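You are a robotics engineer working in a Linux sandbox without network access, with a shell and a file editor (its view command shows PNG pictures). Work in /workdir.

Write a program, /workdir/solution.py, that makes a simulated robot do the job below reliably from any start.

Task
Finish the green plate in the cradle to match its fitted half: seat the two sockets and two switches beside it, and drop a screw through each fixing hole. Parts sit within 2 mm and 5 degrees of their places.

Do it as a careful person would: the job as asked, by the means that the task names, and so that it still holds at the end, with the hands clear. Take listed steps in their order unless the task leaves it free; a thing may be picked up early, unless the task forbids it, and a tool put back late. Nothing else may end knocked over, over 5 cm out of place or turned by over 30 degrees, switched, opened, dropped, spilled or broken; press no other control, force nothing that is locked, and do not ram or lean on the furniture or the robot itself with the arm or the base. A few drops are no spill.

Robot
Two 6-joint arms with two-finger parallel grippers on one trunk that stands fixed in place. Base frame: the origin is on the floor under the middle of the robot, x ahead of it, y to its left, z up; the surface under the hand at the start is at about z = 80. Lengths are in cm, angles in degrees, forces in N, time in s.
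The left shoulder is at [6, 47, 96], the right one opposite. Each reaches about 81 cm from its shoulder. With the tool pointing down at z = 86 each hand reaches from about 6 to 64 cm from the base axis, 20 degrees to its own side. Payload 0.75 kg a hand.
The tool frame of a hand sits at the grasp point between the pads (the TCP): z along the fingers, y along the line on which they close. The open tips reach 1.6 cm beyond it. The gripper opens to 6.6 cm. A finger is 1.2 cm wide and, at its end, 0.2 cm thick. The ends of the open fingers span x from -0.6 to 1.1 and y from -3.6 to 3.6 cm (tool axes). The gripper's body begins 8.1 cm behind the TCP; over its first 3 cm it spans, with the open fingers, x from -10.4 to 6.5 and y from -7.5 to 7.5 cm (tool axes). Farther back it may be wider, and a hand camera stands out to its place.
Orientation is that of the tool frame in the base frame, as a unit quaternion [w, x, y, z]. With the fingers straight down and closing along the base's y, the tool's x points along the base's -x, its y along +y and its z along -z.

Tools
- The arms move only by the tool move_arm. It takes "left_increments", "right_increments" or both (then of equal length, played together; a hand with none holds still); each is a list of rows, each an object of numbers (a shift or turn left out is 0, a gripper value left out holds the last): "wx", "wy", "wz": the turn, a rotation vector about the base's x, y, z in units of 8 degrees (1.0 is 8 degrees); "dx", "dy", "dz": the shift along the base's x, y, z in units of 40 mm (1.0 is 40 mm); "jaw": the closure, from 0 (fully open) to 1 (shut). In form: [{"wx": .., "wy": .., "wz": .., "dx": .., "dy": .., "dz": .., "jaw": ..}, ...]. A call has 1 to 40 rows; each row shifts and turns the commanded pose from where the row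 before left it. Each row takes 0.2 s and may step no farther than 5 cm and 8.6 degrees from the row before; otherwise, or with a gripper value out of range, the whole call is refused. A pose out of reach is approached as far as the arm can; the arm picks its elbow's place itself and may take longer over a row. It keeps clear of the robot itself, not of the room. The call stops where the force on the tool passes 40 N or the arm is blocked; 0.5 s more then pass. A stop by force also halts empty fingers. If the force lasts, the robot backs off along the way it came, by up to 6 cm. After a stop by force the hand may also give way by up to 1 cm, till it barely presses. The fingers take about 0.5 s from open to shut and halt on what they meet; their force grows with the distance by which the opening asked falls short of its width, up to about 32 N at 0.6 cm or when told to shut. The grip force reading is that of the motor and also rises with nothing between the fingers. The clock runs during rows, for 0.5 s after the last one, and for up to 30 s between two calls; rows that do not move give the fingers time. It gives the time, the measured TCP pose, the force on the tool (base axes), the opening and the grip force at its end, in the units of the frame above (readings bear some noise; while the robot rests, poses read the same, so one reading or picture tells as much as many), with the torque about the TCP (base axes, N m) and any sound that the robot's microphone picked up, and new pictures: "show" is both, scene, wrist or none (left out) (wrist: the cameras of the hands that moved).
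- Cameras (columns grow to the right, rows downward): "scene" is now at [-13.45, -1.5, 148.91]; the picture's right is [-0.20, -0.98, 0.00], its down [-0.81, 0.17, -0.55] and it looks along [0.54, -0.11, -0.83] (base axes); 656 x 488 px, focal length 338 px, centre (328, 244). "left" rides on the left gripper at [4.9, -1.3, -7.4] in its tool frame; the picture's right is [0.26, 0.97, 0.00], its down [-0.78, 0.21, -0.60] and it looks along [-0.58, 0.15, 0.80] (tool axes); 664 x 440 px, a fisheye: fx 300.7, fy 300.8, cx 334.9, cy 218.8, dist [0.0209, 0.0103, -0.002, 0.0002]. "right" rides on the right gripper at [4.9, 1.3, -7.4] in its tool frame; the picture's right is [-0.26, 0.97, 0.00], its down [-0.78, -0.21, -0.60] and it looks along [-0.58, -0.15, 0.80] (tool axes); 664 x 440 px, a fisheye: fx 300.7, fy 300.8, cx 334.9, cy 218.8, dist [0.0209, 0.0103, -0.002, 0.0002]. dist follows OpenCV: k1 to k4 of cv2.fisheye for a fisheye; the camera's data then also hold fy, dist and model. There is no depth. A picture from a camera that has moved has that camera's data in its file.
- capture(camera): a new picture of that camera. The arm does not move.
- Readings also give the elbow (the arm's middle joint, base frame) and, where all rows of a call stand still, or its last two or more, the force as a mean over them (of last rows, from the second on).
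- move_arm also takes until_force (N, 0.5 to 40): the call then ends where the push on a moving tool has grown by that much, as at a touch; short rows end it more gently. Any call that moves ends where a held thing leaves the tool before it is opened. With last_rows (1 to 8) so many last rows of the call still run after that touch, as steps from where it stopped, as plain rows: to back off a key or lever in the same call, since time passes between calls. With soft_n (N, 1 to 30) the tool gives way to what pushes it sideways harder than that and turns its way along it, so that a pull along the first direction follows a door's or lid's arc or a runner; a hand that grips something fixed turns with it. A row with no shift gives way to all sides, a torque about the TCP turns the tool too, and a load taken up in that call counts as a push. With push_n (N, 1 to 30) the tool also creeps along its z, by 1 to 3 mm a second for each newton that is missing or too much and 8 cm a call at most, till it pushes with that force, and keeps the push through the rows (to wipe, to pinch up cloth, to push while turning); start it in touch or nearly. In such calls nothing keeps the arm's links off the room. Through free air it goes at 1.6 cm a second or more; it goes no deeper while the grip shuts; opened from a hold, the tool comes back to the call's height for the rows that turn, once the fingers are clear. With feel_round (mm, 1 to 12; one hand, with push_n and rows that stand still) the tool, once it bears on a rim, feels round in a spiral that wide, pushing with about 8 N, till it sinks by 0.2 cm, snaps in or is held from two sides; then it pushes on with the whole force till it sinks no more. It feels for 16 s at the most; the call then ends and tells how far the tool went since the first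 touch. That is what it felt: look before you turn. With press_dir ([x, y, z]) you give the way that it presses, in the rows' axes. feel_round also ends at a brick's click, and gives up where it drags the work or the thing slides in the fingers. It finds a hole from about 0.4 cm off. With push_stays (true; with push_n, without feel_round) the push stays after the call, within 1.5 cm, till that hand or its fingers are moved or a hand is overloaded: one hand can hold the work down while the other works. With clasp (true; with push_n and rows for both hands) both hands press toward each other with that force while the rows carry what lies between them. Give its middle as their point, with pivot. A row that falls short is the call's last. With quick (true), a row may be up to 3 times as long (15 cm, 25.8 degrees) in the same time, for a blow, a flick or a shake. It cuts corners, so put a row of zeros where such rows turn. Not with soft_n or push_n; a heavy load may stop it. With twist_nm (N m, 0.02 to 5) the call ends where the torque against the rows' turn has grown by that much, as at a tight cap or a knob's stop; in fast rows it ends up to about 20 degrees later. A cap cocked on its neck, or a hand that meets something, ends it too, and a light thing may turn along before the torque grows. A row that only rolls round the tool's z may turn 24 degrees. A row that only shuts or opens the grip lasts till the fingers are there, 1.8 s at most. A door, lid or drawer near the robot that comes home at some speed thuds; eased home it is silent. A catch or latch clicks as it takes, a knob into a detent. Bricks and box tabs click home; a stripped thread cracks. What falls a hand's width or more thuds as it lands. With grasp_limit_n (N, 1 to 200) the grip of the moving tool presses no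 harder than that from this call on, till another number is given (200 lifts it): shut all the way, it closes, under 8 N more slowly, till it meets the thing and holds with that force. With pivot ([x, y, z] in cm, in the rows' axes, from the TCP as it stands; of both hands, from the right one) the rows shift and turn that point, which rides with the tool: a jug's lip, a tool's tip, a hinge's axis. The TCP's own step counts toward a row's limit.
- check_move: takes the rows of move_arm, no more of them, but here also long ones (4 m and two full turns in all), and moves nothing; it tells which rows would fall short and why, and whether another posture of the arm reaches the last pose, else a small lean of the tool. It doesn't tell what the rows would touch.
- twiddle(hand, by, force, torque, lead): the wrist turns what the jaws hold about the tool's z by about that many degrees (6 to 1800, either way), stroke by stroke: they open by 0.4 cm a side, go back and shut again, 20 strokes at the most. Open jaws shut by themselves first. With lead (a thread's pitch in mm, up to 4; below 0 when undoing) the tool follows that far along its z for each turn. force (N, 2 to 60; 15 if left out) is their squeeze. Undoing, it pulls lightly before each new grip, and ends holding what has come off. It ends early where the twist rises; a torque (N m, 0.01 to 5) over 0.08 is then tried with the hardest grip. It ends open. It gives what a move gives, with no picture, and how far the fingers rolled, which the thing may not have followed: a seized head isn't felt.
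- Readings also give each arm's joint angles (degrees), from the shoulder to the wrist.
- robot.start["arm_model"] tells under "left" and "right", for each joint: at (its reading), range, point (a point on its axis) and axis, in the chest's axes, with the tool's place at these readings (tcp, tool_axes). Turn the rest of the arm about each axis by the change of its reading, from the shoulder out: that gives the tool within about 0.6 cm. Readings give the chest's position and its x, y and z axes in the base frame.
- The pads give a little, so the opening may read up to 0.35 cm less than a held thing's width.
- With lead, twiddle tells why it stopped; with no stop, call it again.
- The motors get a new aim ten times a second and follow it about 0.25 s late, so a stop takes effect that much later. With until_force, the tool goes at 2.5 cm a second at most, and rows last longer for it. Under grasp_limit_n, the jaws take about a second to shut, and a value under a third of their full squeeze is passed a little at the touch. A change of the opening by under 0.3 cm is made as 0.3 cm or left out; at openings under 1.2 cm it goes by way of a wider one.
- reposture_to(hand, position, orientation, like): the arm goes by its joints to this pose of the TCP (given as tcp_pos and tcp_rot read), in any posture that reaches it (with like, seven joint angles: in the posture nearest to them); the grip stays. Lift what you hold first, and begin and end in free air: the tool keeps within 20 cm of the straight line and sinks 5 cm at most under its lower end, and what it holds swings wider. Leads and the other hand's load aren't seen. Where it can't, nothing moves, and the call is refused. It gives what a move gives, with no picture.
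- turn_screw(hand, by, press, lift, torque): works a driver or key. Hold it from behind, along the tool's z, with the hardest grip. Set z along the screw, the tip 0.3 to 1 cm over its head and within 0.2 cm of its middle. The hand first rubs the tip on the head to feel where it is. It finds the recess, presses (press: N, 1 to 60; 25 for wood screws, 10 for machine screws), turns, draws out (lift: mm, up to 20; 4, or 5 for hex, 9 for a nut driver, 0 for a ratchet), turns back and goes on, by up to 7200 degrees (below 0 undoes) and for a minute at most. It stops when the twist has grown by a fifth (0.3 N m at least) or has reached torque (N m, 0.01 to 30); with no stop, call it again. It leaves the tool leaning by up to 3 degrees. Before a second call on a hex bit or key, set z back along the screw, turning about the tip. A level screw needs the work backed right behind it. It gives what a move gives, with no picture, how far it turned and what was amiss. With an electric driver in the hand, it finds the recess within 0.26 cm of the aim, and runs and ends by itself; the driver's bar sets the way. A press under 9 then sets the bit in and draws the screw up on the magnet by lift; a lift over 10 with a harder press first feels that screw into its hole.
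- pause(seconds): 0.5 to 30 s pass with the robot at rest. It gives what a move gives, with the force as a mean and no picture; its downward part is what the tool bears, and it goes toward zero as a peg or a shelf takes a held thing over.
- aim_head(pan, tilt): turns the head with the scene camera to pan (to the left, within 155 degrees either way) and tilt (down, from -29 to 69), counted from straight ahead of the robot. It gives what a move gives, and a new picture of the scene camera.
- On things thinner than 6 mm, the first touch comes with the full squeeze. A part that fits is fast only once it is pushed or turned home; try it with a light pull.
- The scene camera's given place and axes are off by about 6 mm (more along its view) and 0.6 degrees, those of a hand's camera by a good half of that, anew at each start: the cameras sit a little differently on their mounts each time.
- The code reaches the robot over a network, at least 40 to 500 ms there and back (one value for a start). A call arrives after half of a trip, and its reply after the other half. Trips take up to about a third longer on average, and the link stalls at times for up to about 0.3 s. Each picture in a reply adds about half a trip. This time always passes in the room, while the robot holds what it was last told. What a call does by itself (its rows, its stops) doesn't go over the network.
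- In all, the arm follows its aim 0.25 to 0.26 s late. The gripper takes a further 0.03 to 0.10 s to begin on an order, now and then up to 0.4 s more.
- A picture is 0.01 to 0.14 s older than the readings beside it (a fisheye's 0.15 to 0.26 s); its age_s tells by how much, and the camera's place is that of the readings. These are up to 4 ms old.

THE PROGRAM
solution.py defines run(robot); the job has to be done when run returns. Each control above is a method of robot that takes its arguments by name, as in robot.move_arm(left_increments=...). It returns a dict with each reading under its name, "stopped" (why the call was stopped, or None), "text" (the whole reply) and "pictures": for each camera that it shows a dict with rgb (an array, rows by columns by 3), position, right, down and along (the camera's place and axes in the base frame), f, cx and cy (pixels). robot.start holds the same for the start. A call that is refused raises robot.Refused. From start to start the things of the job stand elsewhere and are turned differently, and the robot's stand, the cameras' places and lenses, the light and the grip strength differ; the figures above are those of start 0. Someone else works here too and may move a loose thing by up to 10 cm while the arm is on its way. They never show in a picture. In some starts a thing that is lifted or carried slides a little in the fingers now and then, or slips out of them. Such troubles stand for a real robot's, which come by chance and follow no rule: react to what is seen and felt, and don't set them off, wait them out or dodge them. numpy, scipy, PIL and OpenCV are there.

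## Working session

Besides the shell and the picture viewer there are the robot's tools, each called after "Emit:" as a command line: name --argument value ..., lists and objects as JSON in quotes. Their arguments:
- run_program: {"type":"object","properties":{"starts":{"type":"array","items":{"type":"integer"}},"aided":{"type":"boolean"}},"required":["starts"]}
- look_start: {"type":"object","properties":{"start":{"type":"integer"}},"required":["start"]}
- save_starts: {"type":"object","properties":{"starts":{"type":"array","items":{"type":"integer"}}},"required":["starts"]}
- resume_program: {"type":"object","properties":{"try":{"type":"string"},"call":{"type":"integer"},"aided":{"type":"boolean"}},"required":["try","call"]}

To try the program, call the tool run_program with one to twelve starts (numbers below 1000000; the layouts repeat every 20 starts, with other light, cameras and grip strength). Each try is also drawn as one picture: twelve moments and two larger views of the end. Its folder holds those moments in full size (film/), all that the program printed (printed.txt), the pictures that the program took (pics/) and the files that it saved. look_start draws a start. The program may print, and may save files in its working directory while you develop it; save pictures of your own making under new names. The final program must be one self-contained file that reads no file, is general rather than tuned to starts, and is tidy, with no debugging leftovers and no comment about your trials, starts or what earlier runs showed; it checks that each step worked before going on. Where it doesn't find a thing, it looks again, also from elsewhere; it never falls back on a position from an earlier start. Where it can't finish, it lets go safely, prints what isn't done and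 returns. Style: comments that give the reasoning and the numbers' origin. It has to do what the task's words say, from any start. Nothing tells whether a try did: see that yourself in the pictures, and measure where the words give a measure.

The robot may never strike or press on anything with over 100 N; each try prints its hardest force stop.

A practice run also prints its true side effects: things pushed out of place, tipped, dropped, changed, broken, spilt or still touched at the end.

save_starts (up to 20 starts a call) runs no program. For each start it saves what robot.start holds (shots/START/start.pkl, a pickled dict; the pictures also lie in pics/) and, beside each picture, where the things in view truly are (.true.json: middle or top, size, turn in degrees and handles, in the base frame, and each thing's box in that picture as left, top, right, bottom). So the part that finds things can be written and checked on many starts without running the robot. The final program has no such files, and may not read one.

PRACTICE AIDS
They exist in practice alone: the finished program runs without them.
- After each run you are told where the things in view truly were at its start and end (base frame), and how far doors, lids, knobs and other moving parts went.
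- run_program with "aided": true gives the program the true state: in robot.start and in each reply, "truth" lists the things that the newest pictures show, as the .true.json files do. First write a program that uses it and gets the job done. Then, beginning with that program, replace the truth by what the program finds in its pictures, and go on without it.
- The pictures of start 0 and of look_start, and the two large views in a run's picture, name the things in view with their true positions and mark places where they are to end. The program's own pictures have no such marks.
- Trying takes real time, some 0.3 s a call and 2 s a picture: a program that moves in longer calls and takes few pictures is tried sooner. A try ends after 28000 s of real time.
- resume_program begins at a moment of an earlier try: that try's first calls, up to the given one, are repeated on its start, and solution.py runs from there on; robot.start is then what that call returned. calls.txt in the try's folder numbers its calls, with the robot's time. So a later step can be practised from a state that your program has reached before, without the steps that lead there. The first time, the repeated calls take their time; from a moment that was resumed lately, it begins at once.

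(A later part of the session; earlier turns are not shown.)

```bash
cd /workdir && cat src/d_edges.py src/e_models.py src/g_chain.py
```

```text
# ---------------------------------------------------------------- fitting outlines
# An outline is an array n x 3 x 3: for each of n points its place, its tangent and
# the direction in which the picture gets darker across it.

def segment(a, b, darker, spacing, trim=0.0):
    a, b = np.array(a, float), np.array(b, float)
    length, along = np.linalg.norm(b - a), unit(b - a)
    steps = np.linspace(trim, length - trim, max(2, int(length / spacing)))
    return np.array([[a + s * along, along, darker] for s in steps])


def rectangle(centre, length, width, spacing, trim, sign=1):
    """A level rectangle, bright inside (sign 1) or dark inside (sign -1)."""
    x, y = X * length / 2, Y * width / 2
    return np.concatenate([segment(centre + u - v, centre + u + v, sign * unit(u), spacing, trim)
                           for u, v in ((x, y), (-x, y), (y, x), (-y, x))])


def hole(centre, diameter, count=12):
    return np.array([[centre + out * diameter / 2, np.cross(Z, out), -out] for out in circle(1, count)])


def placed(T, outline):
    outline = outline @ T[:3, :3].T
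    outline[:, 0] += T[:3, 3]
    return outline


def find_edges(view, image, outline, reach, contrast, free=None):
    """Seeks each point's edge within `reach` pixels across it.

    Gives the edge's pixel, the direction of the search, whether the point could be seen
    (`free` marks such pixels) and whether an edge was there.
    """
    points = outline[:, 0]
    uv = view.project(points)
    along = unit(view.project(points + 0.01 * outline[:, 1]) - uv + 1e-12)
    across = np.c_[-along[:, 1], along[:, 0]]
    across *= np.sign(((view.project(points + 0.01 * outline[:, 2]) - uv) * across).sum(1))[:, None]
    steps = np.arange(-reach - 1, reach + 1.01, 0.5)
    lines = uv[:, None] + steps[None, :, None] * across[:, None]
    profile = sample(image, lines)
    fall = (profile[:, :-4] + profile[:, 1:-3] - profile[:, 3:-1] - profile[:, 4:]) / 3
    steps = steps[2:-2]
    free = np.ones(image.shape, np.float32) if free is None else free
    clear = sample(free, lines)[:, 2:-2] > 0.99
    best = np.argmax(fall * clear * (1 - 0.3 * (steps / reach) ** 2), 1)
    k, rows = np.clip(best, 1, len(steps) - 2), np.arange(len(uv))
    a, b, c = fall[rows, k - 1], fall[rows, k], fall[rows, k + 1]
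    offset = steps[k] + 0.25 * np.clip((c - a) / np.maximum(2 * b - a - c, 1e-9), -1, 1)
    seen = clear[:, len(steps) // 2]
    found = seen & (best == k) & (b > contrast) & clear[rows, k - 1] & clear[rows, k + 1]
    return uv + offset[:, None] * across, across, seen, found


def fit_outlines(T, sightings, prior, reaches, guess=None):
    """Moves the pose T till its outlines lie on the pictures' edges.

    sightings(T) lists (view, image, outline, contrast, free). `prior` is the 6 x 6 weight
    that ties T to the guess. Gives the pose, the share of the visible points that lie
    within a pixel of an edge, and the number of those.
    """
    guess = T if guess is None else guess
    for reach in reaches:
        matches, visible = [], 0
        for view, image, outline, contrast, free in sightings(T):
            uv, across, seen, found = find_edges(view, image, placed(T, outline), reach, contrast, free)
            matches.append((view, outline[found, 0], uv[found], across[found]))
            visible += seen.sum()
        for scale in (reach / 2, reach / 4, reach / 6):
            errors, J = [], []
            for view, model, uv, across in matches:
                points = apply(T, model)
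                errors.append(((uv - view.project(points)) * across).sum(1))
                J.append((across[:, None] @ view.gain(points) @ motion_matrix(points - T[:3, 3]))[:, 0])
            errors, J = np.concatenate(errors), np.concatenate(J)
            JW = J.T / (1 + (errors / max(scale, 0.5)) ** 2)
            T = nudged(T, np.linalg.solve(JW @ J + prior, JW @ errors + prior @ between(T, guess)))
    on_edge = int((np.abs(errors) < 1).sum())
    return T, on_edge / max(visible, 1), on_edge


def stiffness(shift, degrees):
    """The prior of a pose that is known to these amounts (each one number or three)."""
    return np.diag(np.r_[np.ones(3) * shift, np.radians(np.ones(3) * degrees)] ** -2.0)


# ---------------------------------------------------------------- the things' shapes
# All sizes are measured on the things, in close pictures. The plate's frame lies in the
# middle of its top, x across it and y toward the fitted half. A part's frame lies in the
# middle of its face, x along it; seated, its axes are the plate's.

PLATE_TOP = TABLE + 2.85
PLATE_SIZE = (7.8, 30.3)
SLOTS = [("socket", -2.33), ("switch", -5.85), ("switch", -8.11), ("socket", -11.63)]
CUT_OUT = {"socket": (3.574, 3.27), "switch": (3.574, 1.275)}
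PART_LENGTH = 5.6
PART_WIDTH = {"socket": 4.5, "switch": 2.2}
PART_TOP = TABLE + 2.05          # a loose part stands on its terminals
FLANGE = 0.5
FACE = PLATE_TOP + FLANGE        # of a seated part
FIXING = 2.3                     # the fixing holes lie this far from a part's middle
SOCKET_HOLES = [(1.154, 0, 0.71), (-0.197, 0.922, 0.46), (-0.197, -0.922, 0.46),
                (-1.098, 0.84, 0.46), (-1.098, -0.84, 0.46)]     # x, y, diameter; earth first
# Boxes, as two opposite corners. The cradle is a board with a U-shaped support at each end.
CRADLE = np.array([[-4.8, -16.4, -2.85], [4.8, 16.4, 0.15]])
CRADLE_PIECES = np.array([[[-4.8, -16.4, -2.85], [4.8, 16.4, -2.2]], [[-3.9, -16.4, -2.85], [3.9, 16.4, 0]],
                          [[-4.8, -16.4, -2.85], [4.8, -12.8, 0.15]], [[-4.8, 12.8, -2.85], [4.8, 16.4, 0.15]]])
ROW = np.array([[-2.8, -13.9, 0], [2.8, 13.9, FLANGE]])          # round the seated parts
BLOCK = np.array([[-2.8, -5.6, -1.4], [2.8, 5.6, 0]])            # the wooden block with holes for screws
BLOCK_TOP = TABLE + 1.4


def finger_outline(opening, eye):
    """The fingers' sharp edges that stand against the background, in the hand frame."""
    pieces = []
    for s in (1, -1):
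        def inner(d):
            return np.array([-0.49 - 0.359 * d, s * (opening / 2 + 0.102 * d), -d])

        def outer(d):
            return np.array([0.49 + 0.198 * d, s * (opening / 2 + 0.206 + 0.448 * d), -d])
        pieces.append(segment(outer(0.2), outer(2.3), -s * Y, 0.08))
        if opening > 2 and s * eye[1] < opening / 2 - 0.5:
            pieces.append(segment(inner(0), inner(0) + 0.98 * X, -Z, 0.05, 0.12))
            pieces.append(segment(inner(0.3), inner(3.5), s * Y, 0.1))
    return np.concatenate(pieces)


def hull_mask(lens, corners):
    """The pixels that a convex body covers, given its corners in the camera's frame."""
    flat = corners[:, :2] / np.maximum(corners[:, 2:], 0.05)
    ring = cv2.convexHull(np.float32(flat))[:, 0]
    ring = unit(np.c_[ring, np.ones(len(ring))])
    rim = np.concatenate([np.linspace(a, b, 12) for a, b in zip(ring, np.roll(ring, -1, 0))])
    return cv2.fillPoly(np.zeros(lens.pixels.shape[:2], np.uint8), [np.int32(lens.project(rim).round())], 1) > 0


def finger_mask(lens, mount, opening):
    """The pixels that the fingers cover: each is a wedge on a block."""
    mask = False
    for s in (1, -1):
        wedge = [(x, y, -d) for d in (0, 7.2) for x in (-0.49 - 0.359 * d, 0.49 + 0.198 * d)
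                 for y in (0.102 * d, 0.206 + 0.448 * d)]
        block = [(x, y, -d) for x in (-1.8, 1.8) for y, d in ((0.6, 7.9), (1.6, 4.5), (3.5, 5.0), (4.0, 7.9))]
        for body in (wedge, block):
            mask = mask | hull_mask(lens, apply(inv(mount), (np.array(body) + opening / 2 * Y) * [1, s, 1]))
    return mask


def fit_mount(mount, views):
    """The camera's pose in the hand frame, from how the fingers show at several openings."""
    frames = []
    for view in views:
        frame = copy.copy(view)
        frame.T = np.eye(4)
        frames.append((frame, 60 * np.log(view.high + 20)))

    def sightings(T):
        return [(frame, image, finger_outline(frame.opening, inv(T)[:3, 3]), 12, None) for frame, image in frames]
    T, share, _ = fit_outlines(inv(mount), sightings, stiffness(0.5, 0.1), (24, 16, 8, 4, 2))
    print("mount", share, between(mount, inv(T)).round(3))  #DEV
    return inv(T) if share > 0.5 else mount


def plate_sightings(view, T, empty):
    """The plate's rim, and the cut-outs and holes of the slots that are still empty."""
    rim = rectangle(np.zeros(3), *PLATE_SIZE, 0.25, 1.0)
    found = [(view, view.green, rim, 10, view.free)]
    for kind, y in empty:
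        inner = [rectangle(y * Y, *CUT_OUT[kind], 0.15, 0.2, -1)] + [hole((x, y, 0), 0.39, 8) for x in (FIXING, -FIXING)]
        found.append((view, view.rgb[..., 1], np.concatenate(inner), 10, view.free))
    return found


def part_holes(kind):
    return [(FIXING, 0, 0.32), (-FIXING, 0, 0.32)] + SOCKET_HOLES * (kind == "socket")


def darkness(view, points):
    """How much darker than its surroundings the picture is at each point: near 1 in a hole."""
    return sample(view.pits, view.project(points))


def holes_show(view, kind, T):
    """The mean darkness where a part at T has its holes: about 0.6 if they are there, under 0.1 if 2 mm off."""
    return darkness(view, apply(T, np.multiply(part_holes(kind), (1, 1, 0)))).mean()


def part_sightings(view, T, kind):
    """A part's holes and the rim of its face. The rim is rounded, so the edge that shows
    moves round it with the line of sight; a side that faces the camera ends in a second edge."""
    eye, bevel = apply(inv(T), view.eye), 0.08
    half = np.array([PART_LENGTH, PART_WIDTH[kind], 0]) / 2
    face = [hole((x, y, 0), size) for x, y, size in part_holes(kind)]
    sides = []
    for out in (X, -X, Y, -Y):
        along = np.cross(Z, out)
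        centre = out * (half - bevel) - bevel * Z
        grazed = unit(np.cross(along, eye - centre))
        top = centre + bevel * (grazed if grazed[2] > 0 else unit(out - grazed[2] * Z))
        face.append(segment(top - along * half, top + along * half, out, 0.15, 0.25))
        if grazed[2] < -0.3:
            bottom = centre - (FLANGE - 2 * bevel) * Z + bevel * grazed
            sides.append(segment(bottom - along * half, bottom + along * half, grazed, 0.3, 0.25))
    found = [(view, view.low, np.concatenate(face), 10, view.free)]
    return found + [(view, 100 * view.low / (view.high + 10), outline, 8, view.free) for outline in sides]


def fit_part(view, kind, T, prior, reaches=(8, 4, 2, 2)):
    return fit_outlines(T, lambda T: part_sightings(view, T, kind), prior, reaches)


def part_pieces(kind):
    """The boxes of a part's flange, and of its body from the terminals to the rocker."""
    flange, body = np.array([PART_LENGTH, PART_WIDTH[kind]]) / 2, np.array(CUT_OUT[kind]) / 2 - 0.1
    return np.array([[[*-flange, -FLANGE], [*flange, 0]], [[*-body, TABLE - PART_TOP], [*body, 0.35 * (kind == "switch")]]])


def grid_points(centre, half, cell, z):
    """A level grid of world points; its columns run along x and its rows along y."""
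    steps = np.arange(-round(half / cell), round(half / cell) + 1) * cell
    x, y = np.meshgrid(centre[0] + steps, centre[1] + steps)
    return np.dstack([x, y, np.full(x.shape, z)])


def within(points, centre, length, width):
    return (np.abs(points[..., :2] - centre[:2]) < (length / 2, width / 2)).all(-1)


def laid_out(views, layers, points):
    """The pictures' layers at these world points, as a mean in which near views count most."""
    total, weight = 0, 1e-9
    for view in views:
        uv = view.project(points)
        seen = (sample(view.free, uv) * (((points - view.eye) / 20) ** 2).sum(-1) ** -2)[..., None]
        total = total + seen * np.dstack([sample(np.float32(layer), uv) for layer in layers(view)])
        weight = weight + seen
    return np.float32(total / weight)


def find_shape(views, layers, stencil, size, centre, reach, z, yaws, cell, least):
    """Lays the pictures' layers out on the level z and slides and turns a stencil over them.
    Gives the matches that score at least so much of 1, best first, as (score, pose)."""
    points = grid_points(centre, reach + size, cell, z)
    image = laid_out(views, layers, points)
    best, best_yaw = -np.inf, 0
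    for yaw in yaws:
        weights = np.float32(np.dstack(stencil(grid_points((0, 0), size, cell, 0) @ turn(Z, yaw))))
        scores = cv2.matchTemplate(image, weights, cv2.TM_CCORR) / weights.clip(0).sum()
        best, best_yaw = np.maximum(best, scores), np.where(scores > best, yaw, best_yaw)
    rim = len(weights) // 2
    return [(best[v, u], pose(turn(Z, best_yaw[v, u]), points[v + rim, u + rim]))
            for v, u in peaks(best, least, int(0.6 * rim))]


def find_plate(views, centre, reach, yaws, cell, empty=SLOTS):
    """The green plate, told from other green things by its size and its white half."""
    def layers(view):
        return view.green > 0.22 * view.high + 3, view.white

    def stencil(points):
        plate, fitted = within(points, 0 * Y, *PLATE_SIZE), within(points, 7 * Y, PART_LENGTH, 13.8)
        cut = np.any([within(points, y * Y, *CUT_OUT[kind]) for kind, y in SLOTS], 0)
        for kind, y in set(SLOTS) - set(empty):
            fitted |= within(points, y * Y, PART_LENGTH, PART_WIDTH[kind])
        around = within(points, 0 * Y, *np.add(PLATE_SIZE, 3))
        green = plate & ~fitted & ~cut
        return green - 0.5 * (around & ~green), fitted - 0.5 * (around & ~fitted)
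    found = find_shape(views, layers, stencil, 17, centre, reach, PLATE_TOP, yaws, cell, 0.5)
    print("plate", [(round(s, 2), T[:2, 3]) for s, T in found])  #DEV
    return found[0][1] if found else None


def find_block(views, plate):
    """The wooden block that holds screws: a brown patch of its size with cloth all round."""
    def layers(view):
        r, g, b = cv2.split(blur(view.rgb, 0.7))
        return (r > 1.1 * g) & (r < 1.9 * g) & (g > 1.1 * b), view.magenta

    def stencil(points):
        top, around = (within(points, 0 * Y, *(2 * BLOCK[1, :2] + rim)) for rim in (0, 2))
        return top - 0.5 * (around & ~top), -1.0 * top
    found = find_shape(views, layers, stencil, 7, apply(plate, -28 * Y), 14, BLOCK_TOP,
                       yaw_of(plate) + np.arange(-90, 90, 6), 0.2, 0.55)
    if not found:
        return None
    rim = rectangle(-0.04 * Z, *(2 * BLOCK[1, :2] - 0.04), 0.2, 0.5)          # its edges are rounded
    T, share, _ = fit_outlines(found[0][1], lambda T: [(view, view.rgb[..., 1], rim, 8, view.free) for view in views],
                               stiffness((1, 1, 1e-4), (1e-3, 1e-3, 5)), (8, 4, 2))
    print("block", round(found[0][0], 2), (inv(plate) @ T)[:2, 3], round(share, 2))  #DEV
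    return T if share > 0.3 else found[0][1]


def box_corners(T, box):
    return apply(T, [(x, y, z) for x in box[:, 0] for y in box[:, 1] for z in box[:, 2]])


def box_distance(points, T, box):
    local = apply(inv(T), points)
    return np.linalg.norm(local - np.clip(local, *box), axis=-1)


def hand_points(opening):
    """Points on the fingers and on the front of the gripper's body, in the hand frame."""
    fingers = [(x, s * (opening / 2 + y), -d) for s in (1, -1) for d in (0, 0.5, 1, 1.5, 2.2, 3, 4, 5)
               for x in (-0.49 - 0.359 * d, 0, 0.49 + 0.198 * d) for y in (0.102 * d, 0.206 + 0.448 * d)]
    body = [(x, y, -9.65) for x in np.linspace(-10.7, 6.3, 9) for y in np.linspace(-7.5, 7.5, 9)]
    return np.array(fingers), np.array(body)


# ---------------------------------------------------------------- the arms

def aimed(yaw, tilt=0.0):
    """The hand's axes. At 0, 0 the fingers point down and close along y, with the camera on
    the near side. A tilt turns them about that closing line; above 0 the camera rises."""
    return turn(Z, yaw) @ turn(Y, tilt) @ np.diag([-1.0, 1, -1])


def bearing(v):
    return np.degrees(np.arctan2(v[1], v[0]))


class Chain:
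    """An arm's kinematics, from the joints to the hand frame: the tool's axes, with the
    origin midway between the ends of the fingertips."""
    USED = [0, 1, 3, 4, 5, 6]                     # the model's third joint is a blank
    TIPS = pose(None, (0.27, 0, 1.55))            # the hand frame in the tool frame

    def __init__(self, start, side):
        model = start["arm_model"][side]
        chest = pose(np.array(start["chest axes"]).T, start["chest position"])
        self.rest = np.radians(np.array(model["at"])[self.USED])
        self.low, self.high = np.radians(np.array(model["range"])[self.USED]).T
        self.points = apply(chest, np.array(model["point"])[self.USED])
        self.axes = unit(np.array(model["axis"])[self.USED] @ chest[:3, :3].T)
        axes = Rotation.from_matrix(np.array(model["tool_axes"]).T).as_matrix()
        self.hand = chest @ pose(axes, model["tcp"]) @ self.TIPS
        self.shoulder = self.points[1]

    def links(self, q):
        """The hand's pose, and a point and the direction of each joint's axis."""
        T, points, axes = np.eye(4), [], []
        for point, axis, change in zip(self.points, self.axes, q - self.rest):
            points.append(T[:3, :3] @ point + T[:3, 3])
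            axes.append(T[:3, :3] @ axis)
            R = cv2.Rodrigues(axis * change)[0]
            T = T @ pose(R, point - R @ point)
        return T @ self.hand, np.array(points), np.array(axes)

    def forward(self, q):
        return self.links(q)[0]

    def jacobian(self, q):
        T, points, axes = self.links(q)
        return T, np.vstack([np.cross(axes, T[:3, 3] - points).T, axes.T])

    def loads(self, q):
        """Gravity's torque on each joint, with upper arm, forearm and hand weighing 1 each."""
        T, points, axes = self.links(q)
        load = np.zeros(6)
        for a, b, borne in ((points[1], points[2], 2), (points[2], points[4], 3), (points[4], T[:3, 3], 6)):
            load[:borne] += (np.cross((a + b) / 2 - points[:borne], -Z) * axes[:borne]).sum(1)
        return load

    def seed(self, goal):
        """The usual elbow-up posture, with the waist and the last joint turned to the goal."""
        q = np.radians([0.0, 15, 95, 0, 70, 0])
        for k in (0, 5):
            T, points, axes = self.links(q)
            a, b = (M[:3, 1] if k else M[:3, 3] - points[0] for M in (T, goal))
            q[k] = np.radians((bearing(b) - bearing(a) + 180) % 360 - 180) * np.sign(axes[k, 2])
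        return np.clip(q, self.low, self.high)

    def inverse(self, goal, q):
        """The joints near q that give this hand pose, or None."""
        weight = np.array([1, 1, 1, 20, 20, 20.0])
        for _ in range(25):
            T, J = self.jacobian(q)
            error, J = between(T, goal) * weight, J * weight[:, None]
            if np.abs(error).max() < 1e-3:
                return q
            step = np.linalg.solve(J.T @ J + 0.2 * np.eye(6), J.T @ error)
            q = np.clip(q + step * min(1, 0.4 / np.abs(step).max()), self.low, self.high)
        return None
```

```bash
cd /workdir && cat src/h_arm.py src/k_scene.py
```

```text
class Trouble(Exception):
    """A step did not work; the caller looks again and retries, or gives up."""


class Lag:
    """By how much the joints rest short of their command, learnt from every move (Kalman).

    Its five causes, six numbers each: the offset of the robot's aim from ours, sag under
    load, friction, the growth of friction with load, and a remainder that goes with the place.
    """
    # Means and spreads are those of slow ramps of each joint in both ways (cm and degrees).
    FRICTION = np.radians([0.33, 0.3, 0.3, 0.1, 0.1, 0.3])
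    GROWTH = np.radians([0, 0.004, 0.003, 0, 0, 0])
    SPREAD = np.r_[0.5, 0.5, 0.5, np.radians([1, 1, 1] + [0, 0.01, 0.02, 0.05, 0.05, 0] + [0.12] * 6
                                            + [0, 0.003, 0.003, 0.01, 0.01, 0] + [0.15] * 6)]
    DRIFT = np.r_[0.003, 0.003, 0.003, np.radians([0.03] * 3), np.zeros(24)]
    JERK = np.radians([0.1, 0.13, 0.16, 0.15, 0.15, 0.2])

    def __init__(self, chain):
        self.chain = chain
        self.causes = np.r_[np.zeros(12), self.FRICTION, self.GROWTH, np.zeros(6)]
        self.doubt = np.diag(self.SPREAD ** 2)

    def terms(self, q, way):
        load = self.chain.loads(q)
        weight = np.array([1, 1, 1, 20, 20, 20.0])
        J = self.chain.jacobian(q)[1] * weight[:, None]
        back = np.linalg.solve(J.T @ J + np.eye(6), J.T * weight)
        return np.hstack([back, np.diag(load), np.diag(way), np.diag(way * np.abs(load)), np.eye(6)])

    def command(self, q, way=np.zeros(6)):
        """The command at which the joints slide through q in this way (1, -1), or rest (0)."""
        return q + self.terms(q, way) @ self.causes

    def learn(self, q, way, command, travelled):
        kept = np.r_[np.ones(24), np.full(6, np.exp(-travelled / 0.4))]
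        self.causes = self.causes * kept
        self.doubt = self.doubt * np.outer(kept, kept) + np.diag(self.SPREAD ** 2 * (1 - kept ** 2) + self.DRIFT ** 2)
        H = self.terms(q, way)
        noise = self.JERK + (way == 0) * 2 * self.FRICTION
        gain = self.doubt @ H.T @ np.linalg.inv(H @ self.doubt @ H.T + np.diag(noise ** 2))
        self.causes = self.causes + gain @ (command - q - H @ self.causes)
        self.doubt = self.doubt - gain @ H @ self.doubt


class Arm:
    """One arm: where its hand truly is, and how to get it somewhere in spite of friction."""
    WIDE = 6.6
    # Corners of the gripper's body in the hand frame, from the robot's description.
    BODY = np.array([[x, y, -9.65] for x in (-10.7, 6.3) for y in (-7.5, 7.5)])

    def __init__(self, robot, side):
        self.robot, self.side = robot, side
        self.chain = Chain(robot.start, side)
        self.lag = Lag(self.chain)
        self.command = self.chain.rest.copy()
        self.jaw = 0.0
        self.holds = None
        self.take(robot.start)
        picture = robot.start["pictures"][side]
        self.lens = Lens(picture)
        self.mount = inv(self.chain.forward(self.q)) @ View(picture, self.lens).read
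        self.sightings = []                  # readings and true camera pose of located pictures
        self.errors = np.zeros(self.error_terms(self.q).shape[1])
        self.rest_error = np.zeros(6)

    def take(self, reply):
        """Notes a reply. The joints read to 0.1 degree only; the TCP's reading refines them."""
        q = np.radians(np.array(reply[self.side + "_joint angles"])[Chain.USED])
        w, *xyz = reply[self.side + "_tcp_rot"]
        hand = pose(Rotation.from_quat([*xyz, w]).as_matrix(), reply[self.side + "_tcp_pos"]) @ Chain.TIPS
        T, J = self.chain.jacobian(q)
        weight = np.array([150, 150, 150, 1700, 1700, 1700.0])
        A = np.vstack([J * weight[:, None], 2000 * np.eye(6)])
        self.q = q + np.linalg.lstsq(A, np.r_[between(T, hand) * weight, np.zeros(6)], rcond=None)[0]
        self.opening, self.force = reply[self.side + "_opening"], reply[self.side + "_force"]

    # ------------------------------------------------------------ true pose

    def error_terms(self, q):
        """How the hand's true pose departs from its reading, per usual amount of each
        cause: joint zeros and scales, sag, the place of the base, the hand's own set."""
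        T, J = self.chain.jacobian(q)
        base = np.vstack([motion_matrix((T[:3, 3] - self.chain.shoulder)[None])[0], np.eye(6)[3:]])
        return np.hstack([J * 0.05, J * np.sin(q) * 0.005, J * np.cos(q) * 0.005,
                          J * self.chain.loads(q) * 0.001, base * [1, 1, 0.3, 0.003, 0.003, 0.02],
                          np.kron(np.eye(2), T[:3, :3]) * [0.1, 0.1, 0.1, 0.01, 0.01, 0.01]])

    def note(self, q, camera):
        self.sightings.append((self.chain.forward(q), self.error_terms(q), camera))

    def learn(self):
        """Fits those causes to all located pictures (good to 0.2 mm and 0.1 degree). What is
        left in the newest is kept too, so that hand and target agree with that picture."""
        weight = np.array([50, 50, 50, 500, 500, 500.0])
        A = np.concatenate([terms * weight[:, None] for _, terms, _ in self.sightings])
        b = np.concatenate([between(read, camera @ inv(self.mount)) * weight
                            for read, _, camera in self.sightings])
        trust = np.ones(len(b))
        for _ in range(3):
            self.errors = np.linalg.solve(A.T * trust @ A + np.eye(A.shape[1]), A.T * trust @ b)
            trust = 1 / (1 + ((b - A @ self.errors) / 3) ** 2)
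        self.rest_error = (b - A @ self.errors)[-6:] / weight

    def error(self, q):
        return self.error_terms(q) @ self.errors + self.rest_error

    def hand_at(self, q):
        return nudged(self.chain.forward(q), self.error(q))

    @property
    def hand(self):
        return self.hand_at(self.q)

    def solve(self, goal, q):
        """The joints near q at which the hand truly has this pose, or None."""
        for _ in range(3):
            if q is not None:
                q = self.chain.inverse(nudged(goal, -self.error(q)), q)
        return q

    def posture(self, goal):
        """The joints for a pose that the arm takes with ease, else None: 8 degrees off the
        joints' ends, elbow and wrist bent, and the gripper's body off the arm's own foot."""
        q = self.solve(goal, self.chain.seed(goal))
        if q is None or min((q - self.chain.low).min(), (self.chain.high - q).min()) < np.radians(8):
            return None
        near = apply(goal, np.vstack([self.BODY, self.BODY * [1, 0, 1], self.BODY * [0, 1, 1]])) - self.chain.shoulder
        if q[2] < np.radians(38) or q[4] < np.radians(18) or abs(q[3]) > 1.6 or np.hypot(*near.T[:2]).min() < 12:
            return None
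        return q

    # ------------------------------------------------------------ moving

    def send(self, commands, **options):
        """Plays joint commands as rows. The robot keeps its aim to 0.01 cm, so the rows are
        differences of rounded places; else the roundings would add up."""
        tcp = [self.chain.forward(q) @ inv(Chain.TIPS) for q in [self.command] + commands]
        rows = []
        for A, B in zip(tcp, tcp[1:]):
            shift, spin = B[:3, 3].round(2) - A[:3, 3].round(2), np.degrees(between(A, B)[3:])
            parts = int(max(np.linalg.norm(shift) / 4.9, np.linalg.norm(spin) / 8.4)) + 1
            values = np.r_[shift / 4, spin / 8] / parts
            rows += [dict(zip(("dx", "dy", "dz", "wx", "wy", "wz"), values.tolist()), jaw=self.jaw)] * parts
        for k in range(0, len(rows), 40):
            reply = self.robot.move_arm(**{self.side + "_increments": rows[k:k + 40]}, **options)
            self.take(reply)
            if reply["stopped"]:
                self.command = self.q.copy()
                self.lag.doubt[:6, :6] += np.diag(Lag.SPREAD[:6] ** 2)
                raise Trouble(f"the {self.side} arm {reply['stopped'].split(';')[0]}")
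        self.command = commands[-1]

    def follow(self, path, free=True):
        """Takes the joints along a path. Each is commanded ahead by its friction while it
        moves and left without strain at the end, so that it does not creep. Only a move
        through free air tells of the lag; a joint that stayed stuck has at least the friction that held it."""
        path = np.array([self.q, *path])
        steps = np.diff(path, axis=0)
        ways = np.sign(steps) * (np.abs(steps) > 1e-6) * (np.ptp(path, axis=0) > np.radians(0.08))
        commands = [self.lag.command(q, way) for q, way in zip(path[1:], ways)]
        relaxed = self.lag.command(path[-1])
        self.send(commands + [commands[-1], relaxed])
        if free:
            run = np.zeros(6)
            for step in steps:
                run = np.where(step * run < 0, 0, run) + step
            run += self.q - path[-1]
            short = path[-1] - self.q
            stuck = (np.abs(run) < np.radians(0.2)) & (np.abs(short) > np.radians(0.3))
            way = np.where(stuck, np.sign(short), np.sign(run) * (np.abs(run) > np.radians(0.2)))
            driven = np.where(way * ways[-1] > 0, commands[-1], relaxed)
            self.lag.learn(self.q, way, driven, np.abs(path[-1] - path[0]).max())

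    def glide(self, postures, pace=3.0, free=True):
        """Passes through the postures at up to `pace` cm a row and eases into the last one:
        joints that arrive slowly come to rest nearest to where they should."""
        postures = np.array([self.q, *postures])
        poses = [self.chain.forward(q) for q in postures]
        moves = np.array([between(A, B) for A, B in zip(poses, poses[1:])])
        lengths = np.maximum(np.linalg.norm(moves[:, :3], axis=1), 25 * np.linalg.norm(moves[:, 3:], axis=1))
        marks = np.r_[0, np.cumsum(lengths + 1e-6)]
        stations, step = [0.0], 0.25
        while stations[-1] < marks[-1]:
            step = min(pace, 2 * step, max(0.4 * (marks[-1] - stations[-1]), 0.1))
            stations.append(stations[-1] + step)
        self.follow(np.transpose([np.interp(stations[1:], marks, joint) for joint in postures.T]), free)

    def straight(self, goals, q):
        """Postures along straight lines from q through these poses."""
        postures, start = [], self.hand_at(q)
        for goal in goals:
            move = between(start, goal)
            count = int(np.linalg.norm(move * [1, 1, 1, 15, 15, 15]) / 1.5) + 1
            for k in range(count):
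                q = self.solve(nudged(start, move * (k + 1) / count), q)
                if q is None:
                    raise Trouble(f"out of the {self.side} arm's reach")
                postures.append(q)
            start = goal
        return postures

    def line(self, *goals, pace=1.5, free=True):
        self.glide(self.straight(goals, self.q), pace, free)

    def settle(self, goal, tolerance, back, tries=6):
        """Goes to a pose till the fingertips are within the tolerance (hand axes) of it. A joint
        that has stopped does not start again by a hair, so every second try backs off first.
        In free air the upward force reads under 4 N; what a blocked arm has learnt is void."""
        lag = copy.copy(self.lag)
        for k in range(tries):
            self.line(*[shifted(goal, back)] * (k > 0 and k % 2 == 0), goal, pace=1.0)
            error = apply(inv(goal), self.hand[:3, 3])
            print("   settle", k, error.round(2), self.force[2])  #DEV
            if (np.abs(error) < tolerance).all():
                return
            if self.force[2] > 7 and self.hand[2, 3] - goal[2, 3] > 0.25:
                self.lag = lag
                raise Trouble(f"the {self.side} hand has met something")

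    def travel(self, goal, floor):
        """Goes to a pose: up till the fingertips are at the floor height, across by the
        joints with the gripper's body over that height too, and down."""
        end = self.posture(goal)
        if end is None:
            raise Trouble(f"out of the {self.side} arm's reach")

        def lifted(T):
            lowest = min(apply(T, [3.3 * Y, -3.3 * Y])[:, 2].min(), apply(T, self.BODY)[:, 2].min())
            return shifted(T, Z * max(0, floor - lowest))
        up, down = self.straight([lifted(self.hand)], self.q), self.straight([lifted(goal)], end)[::-1]
        across = []
        for q in np.linspace(up[-1], down[0], int(np.abs(up[-1] - down[0]).max() / 0.1) + 2)[1:-1]:
            raised = self.solve(lifted(self.hand_at(q)), q)
            across.append(q if raised is None else raised)
        self.glide(up + across + down + [end])

    def set_jaw(self, opening):
        """The fingers take this opening during the next move."""
        self.jaw = float(np.clip(1 - opening / self.WIDE, 0, 1))

    def grip(self, opening, rows=3, **options):
        self.set_jaw(opening)
        self.send([self.command] * rows, **options)

    def release(self, opening, rise=4):
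        """Lets go without strain in the arm, which would else jump, and lifts the hand."""
        self.follow([self.q], free=False)
        self.grip(opening)
        self.holds = None
        self.line(shifted(self.hand, rise * Z))


# ---------------------------------------------------------------- the workplace

class Workplace:
    """The arms, the cameras and what is known of the table."""
    HIGH = TABLE + 8.0           # a travel height well over all that stands in reach
    OTHERS = 11.0                # other people's work begins this far behind the plate's middle
    # Places to look at, in the plate's frame: the plate, the strip before it, the table beyond its empty end.
    ROUND = [(-12, -14), (-14, -17), (-14, -24), (-13, -33), (-6, -35), (3, -33), (-6, -27), (3, -24),
             (-6, -19), (3, -14), (-2, -7), (-13, -5), (-2, 2), (-13, 6)]

    def __init__(self, robot):
        self.robot = robot
        self.left, self.right = Arm(robot, "left"), Arm(robot, "right")
        self.scene_lens = Lens(robot.start["pictures"]["scene"])
        self.cloth = self.plate = self.block = None
        self.empty = list(SLOTS)
        self.parts, self.screws = [], []     # the loose ones

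    def obstacles(self):
        """The poses and boxes of all that stands on the table."""
        boxes = [(self.plate, box) for box in (*CRADLE_PIECES, ROW)] + [(self.block, BLOCK)]
        boxes += [(thing.T, thing.box) for thing in self.parts + self.screws]
        return [(T, box) for T, box in boxes if T is not None]

    def floor(self, points):
        """The height of the surface under each point."""
        on_plate = apply(inv(self.plate), points)
        on_block = self.block is not None and within(apply(inv(self.block), points), 0 * Z, *(2 * BLOCK[1, :2] - 0.2))
        return np.select([within(on_plate, 0 * Z, *(2 * ROW[1, :2])), within(on_plate, 0 * Z, *PLATE_SIZE), on_block],
                         [FACE, PLATE_TOP, BLOCK_TOP], TABLE)[()]

    def clearance(self, T, opening, floor=TABLE):
        """The room that a hand at T has: the least of the fingers' distance from what rises over the floor
        and the gripper body's from things and table, less 1 cm, as its shape is known only roughly."""
        fingers, body = (apply(T, points) for points in hand_points(opening))
        room = body[:, 2].min() - TABLE - 1
        for at, box in self.obstacles():
            room = min(room, box_distance(body, at, box).min() - 1)
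            if box_corners(at, box)[:, 2].max() > floor + 0.25:
                room = min(room, box_distance(fingers, at, box).min())
        return room

    def free_spots(self, thing, arm):
        """Bare places on the cloth near a thing, where this arm can set it down and the right
        one take it upright (26 to 52 cm from a shoulder). The best come first."""
        spots = grid_points((-28, 0), 40, 1.5, TABLE - PLATE_TOP).reshape(-1, 3)
        spots = apply(self.plate, spots[spots[:, 0] < self.OTHERS - 4])
        room = np.min([box_distance(spots, T, box) for T, box in self.obstacles()], 0)
        room = np.minimum(room, np.add(self.cloth.inland(spots), 2))
        right, own = (np.linalg.norm((spots - one.chain.shoulder)[:, :2], axis=1) for one in (self.right, arm))
        cost = (np.maximum(np.abs(right - 39) - 13, 0) + np.maximum(np.abs(own - 39) - 13, 0) + np.maximum(7 - room, 0)
                + 0.1 * np.linalg.norm(spots - thing.T[:3, 3], axis=1))
        good = (room > 4.2) & (right < 58)
        if not good.any():
            raise Trouble("there is no room to set a thing down")
        return spots[good][np.argsort(cost[good])]

    def park(self, arm):
        """Takes a hand straight ahead of its shoulder, out of the other's way and the head's view."""
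        goal = pose(aimed(0), arm.chain.shoulder + (26, 0, 3))
        if np.abs(between(arm.hand, goal) * [1, 1, 1, 20, 20, 20]).max() > 4:
            arm.travel(goal, self.HIGH)

    def make_way(self, arm):
        """Readies an empty hand for work: the other one parks, and its own fingers open."""
        self.park(self.left if arm is self.right else self.right)
        arm.set_jaw(arm.WIDE)

    def overview(self, target):
        """A picture from the head, turned to the target. The plate, once known, sets it right."""
        way = target - self.robot.start["pictures"]["scene"]["position"]
        reply = self.robot.aim_head(pan=float(bearing(way)), tilt=float(min(angle(way, Z) - 90, 68)))
        view = View(reply["pictures"]["scene"], self.scene_lens)
        if self.plate is not None:
            plate = find_plate([view], self.plate[:3, 3], 4, [yaw_of(self.plate)], 0.2, self.empty)
            if plate is not None:
                view.T = shifted(view.T, (self.plate - plate)[:3, 3])
        return view

    def picture(self, arm):
        view = View(self.robot.capture(camera=arm.side)["pictures"][arm.side], arm.lens)
        view.q, view.opening = arm.q, arm.opening
        view.T, view.read = arm.hand @ arm.mount, arm.chain.forward(arm.q) @ arm.mount
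        view.free = np.float32(~grown(finger_mask(arm.lens, arm.mount, arm.opening), 3)
                               & (arm.lens.all_rays[..., 2] > 0.5))
        view.pattern, view.is_cloth = cloth_pattern(view)
        self.mask_fixtures(view)
        return view

    def mask_fixtures(self, view):
        """Wood looks like the yellow stripes, but stands higher and would mislead the map."""
        view.is_cloth *= view.free
        for T, box in ((self.plate, CRADLE + [0 * Z, 0.6 * Z]), (self.block, BLOCK)):
            if T is not None:
                view.is_cloth *= ~grown(hull_mask(view.lens, box_corners(inv(view.T) @ T, box)), 12)

    def look(self, arm):
        """A picture with its camera's true pose, from which the arm learns its own."""
        view = self.picture(arm)
        view.located = self.cloth.locate(view, 24 if arm.sightings else 64, 0.55)
        print("   look", self.robot.n, arm.side, view.located, getattr(view, "blocks", 0), round(getattr(view, "share", 0), 2), between(arm.hand, view.T @ inv(arm.mount))[:3].round(2))  #DEV
        if view.located:
            arm.note(view.q, view.T)
            arm.learn()
        return view

    def lookout(self, arm, target, distance, swing=0, slant=0):
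        """A hand pose whose camera has the target in the free part of its picture, with the
        line of sight as near to this slant from the plumb line as the arm's reach allows."""
        sight = turn(Y, -12) @ Z
        yaw = bearing(target - arm.chain.shoulder) + swing
        for tilt in sorted((12, 24, 0, 36, -12, -24, -36), key=lambda tilt: abs(abs(tilt - 12) - slant)):
            R = aimed(yaw, tilt)
            T = pose(R, target - R @ (distance * sight + arm.mount[:3, 3]))
            T[2, 3] = max(T[2, 3], PLATE_TOP + 3.5)
            if arm.posture(T) is not None:
                return T
        return None

    def visit(self, arm, target, distance, swing=0, slant=0):
        """A picture from such a lookout, or None if there is none in reach."""
        T = self.lookout(arm, target, distance, swing, slant)
        if T is None:
            return None
        self.make_way(arm)
        arm.travel(T, self.HIGH)
        return self.look(arm)

    def cover(self, arm, target):
        """Extends the map to the target, in steps that overlap what is known of it. An arm that
        has not found itself on the map yet begins with a look at the known part, which the
        right one first carries to where both reach, beside the plate's fitted end."""
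        if not arm.sightings:
            shared = apply(self.plate, (-10, 20, TABLE - PLATE_TOP))
            self.cover(self.right, np.array([min(shared[0], 38), np.clip(shared[1], -3, 3), TABLE]))
        for _ in range(6):
            middles = np.array(self.cloth.middles)
            way = (target - middles) * (1, 1, 0)
            k = np.argmin(np.linalg.norm(way, axis=1))
            distance = np.linalg.norm(way[k])
            if distance < 7 and arm.sightings:
                return
            steps = (min(distance, 11),) if arm.sightings else (0, 5, 10)
            view = next(filter(None, (self.visit(arm, middles[k] + step * unit(way[k]), 20) for step in steps)), None)
            if view is None or not view.located:
                return
            self.cloth.add(view)

    def survey(self):
        """Finds the plate and the block and maps the cloth round them. Gives the pictures."""
        self.cloth, self.plate, self.block = Cloth(), None, None
        for arm in (self.left, self.right):
            self.park(arm)
            view = View(self.robot.start["pictures"][arm.side], arm.lens)
            view.opening = self.robot.start[arm.side + "_opening"]
            arm.mount = fit_mount(arm.mount, [view])
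        for y in (-15, -45, 25):
            scene = self.overview(np.array([40, y, TABLE]))
            plate = find_plate([scene], (40, y), 35, np.arange(0, 360, 4), 0.4)
            if plate is not None:
                break
        else:
            raise Trouble("the green plate is not in view")

        arm, views = self.right, []
        for k, spot in enumerate(self.ROUND):
            T = self.lookout(arm, apply(plate, (*spot, TABLE - PLATE_TOP)), 18)
            if T is None:
                continue
            arm.set_jaw((6.6, 5.5, 4.4)[k % 3])
            arm.travel(T, self.HIGH)
            view = self.picture(arm)
            if not views or self.cloth.locate(view, 48, 0.35):
                views.append(view)
                self.cloth.add(view)
                if len(views) in (2, 3, 6):
                    self.settle_map(arm, views)
        arm.mount = fit_mount(arm.mount, views)
        print("located", len(views))  #DEV
        self.settle_map(arm, views)
        self.plate = find_plate(views, plate[:3, 3], 7, yaw_of(plate) + np.arange(-10, 11), 0.2)
        if self.plate is None:
            raise Trouble("the hand's camera does not find the plate")
        self.block = find_block(views, self.plate)
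        for view in views:
            self.mask_fixtures(view)
        self.settle_map(arm, views)
        self.block = find_block(views, self.plate)
        return views

    def settle_map(self, arm, views):
        """Fits the map's pictures together, and the arm's errors to them. Pictures alone leave
        the scale open: it comes from the plate, once that is found."""
        adjust(views)
        if self.plate is not None:
            self.fit_plate(views, (10, 6, 3))
            ratios, weights = [], []
            for view in views:
                T, share, count = fit_outlines(self.plate, lambda T: plate_sightings(view, T, self.empty),
                                               stiffness(2, 0.02), (4, 2, 2))
                ratios.append((view.eye[2] - T[2, 3] + PLATE_TOP - TABLE) / (view.eye[2] - TABLE))
                weights.append(1e-9 + (share > 0.6) * count ** 2 * np.linalg.norm(view.eye - apply(T, -6 * Y)) ** -8.0 * 20 ** 8)
            scale, middle = np.average(ratios, weights=weights), apply(self.plate, (TABLE - PLATE_TOP) * Z)
            print("scale", scale, np.round(ratios, 3), np.round(weights / np.sum(weights), 2))  #DEV
            for view in views:
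                view.T = shifted(view.T, (scale - 1) * (view.eye - middle))
            self.fit_plate(views, (4, 2))
        self.cloth = Cloth(views)
        arm.sightings = []
        for view in views:
            arm.note(view.q, view.T)
        arm.learn()

    def plate_views(self):
        """Two close pictures of the half that is to be fitted."""
        views = [self.visit(self.right, apply(self.plate, y * Y), 14) for y in (-4, -10)]
        return [view for view in views if view is not None]

    def fit_plate(self, views, reaches):
        T, share, count = fit_outlines(self.plate, lambda T: [s for v in views for s in plate_sightings(v, T, self.empty)],
                                       stiffness((1, 1, 1e-4), (1e-3, 1e-3, 5)), reaches)
        print("fit plate", between(self.plate, T).round(3), round(share, 2), count)  #DEV
        if share > 0.4:
            self.plate = T
        return share > 0.4
```

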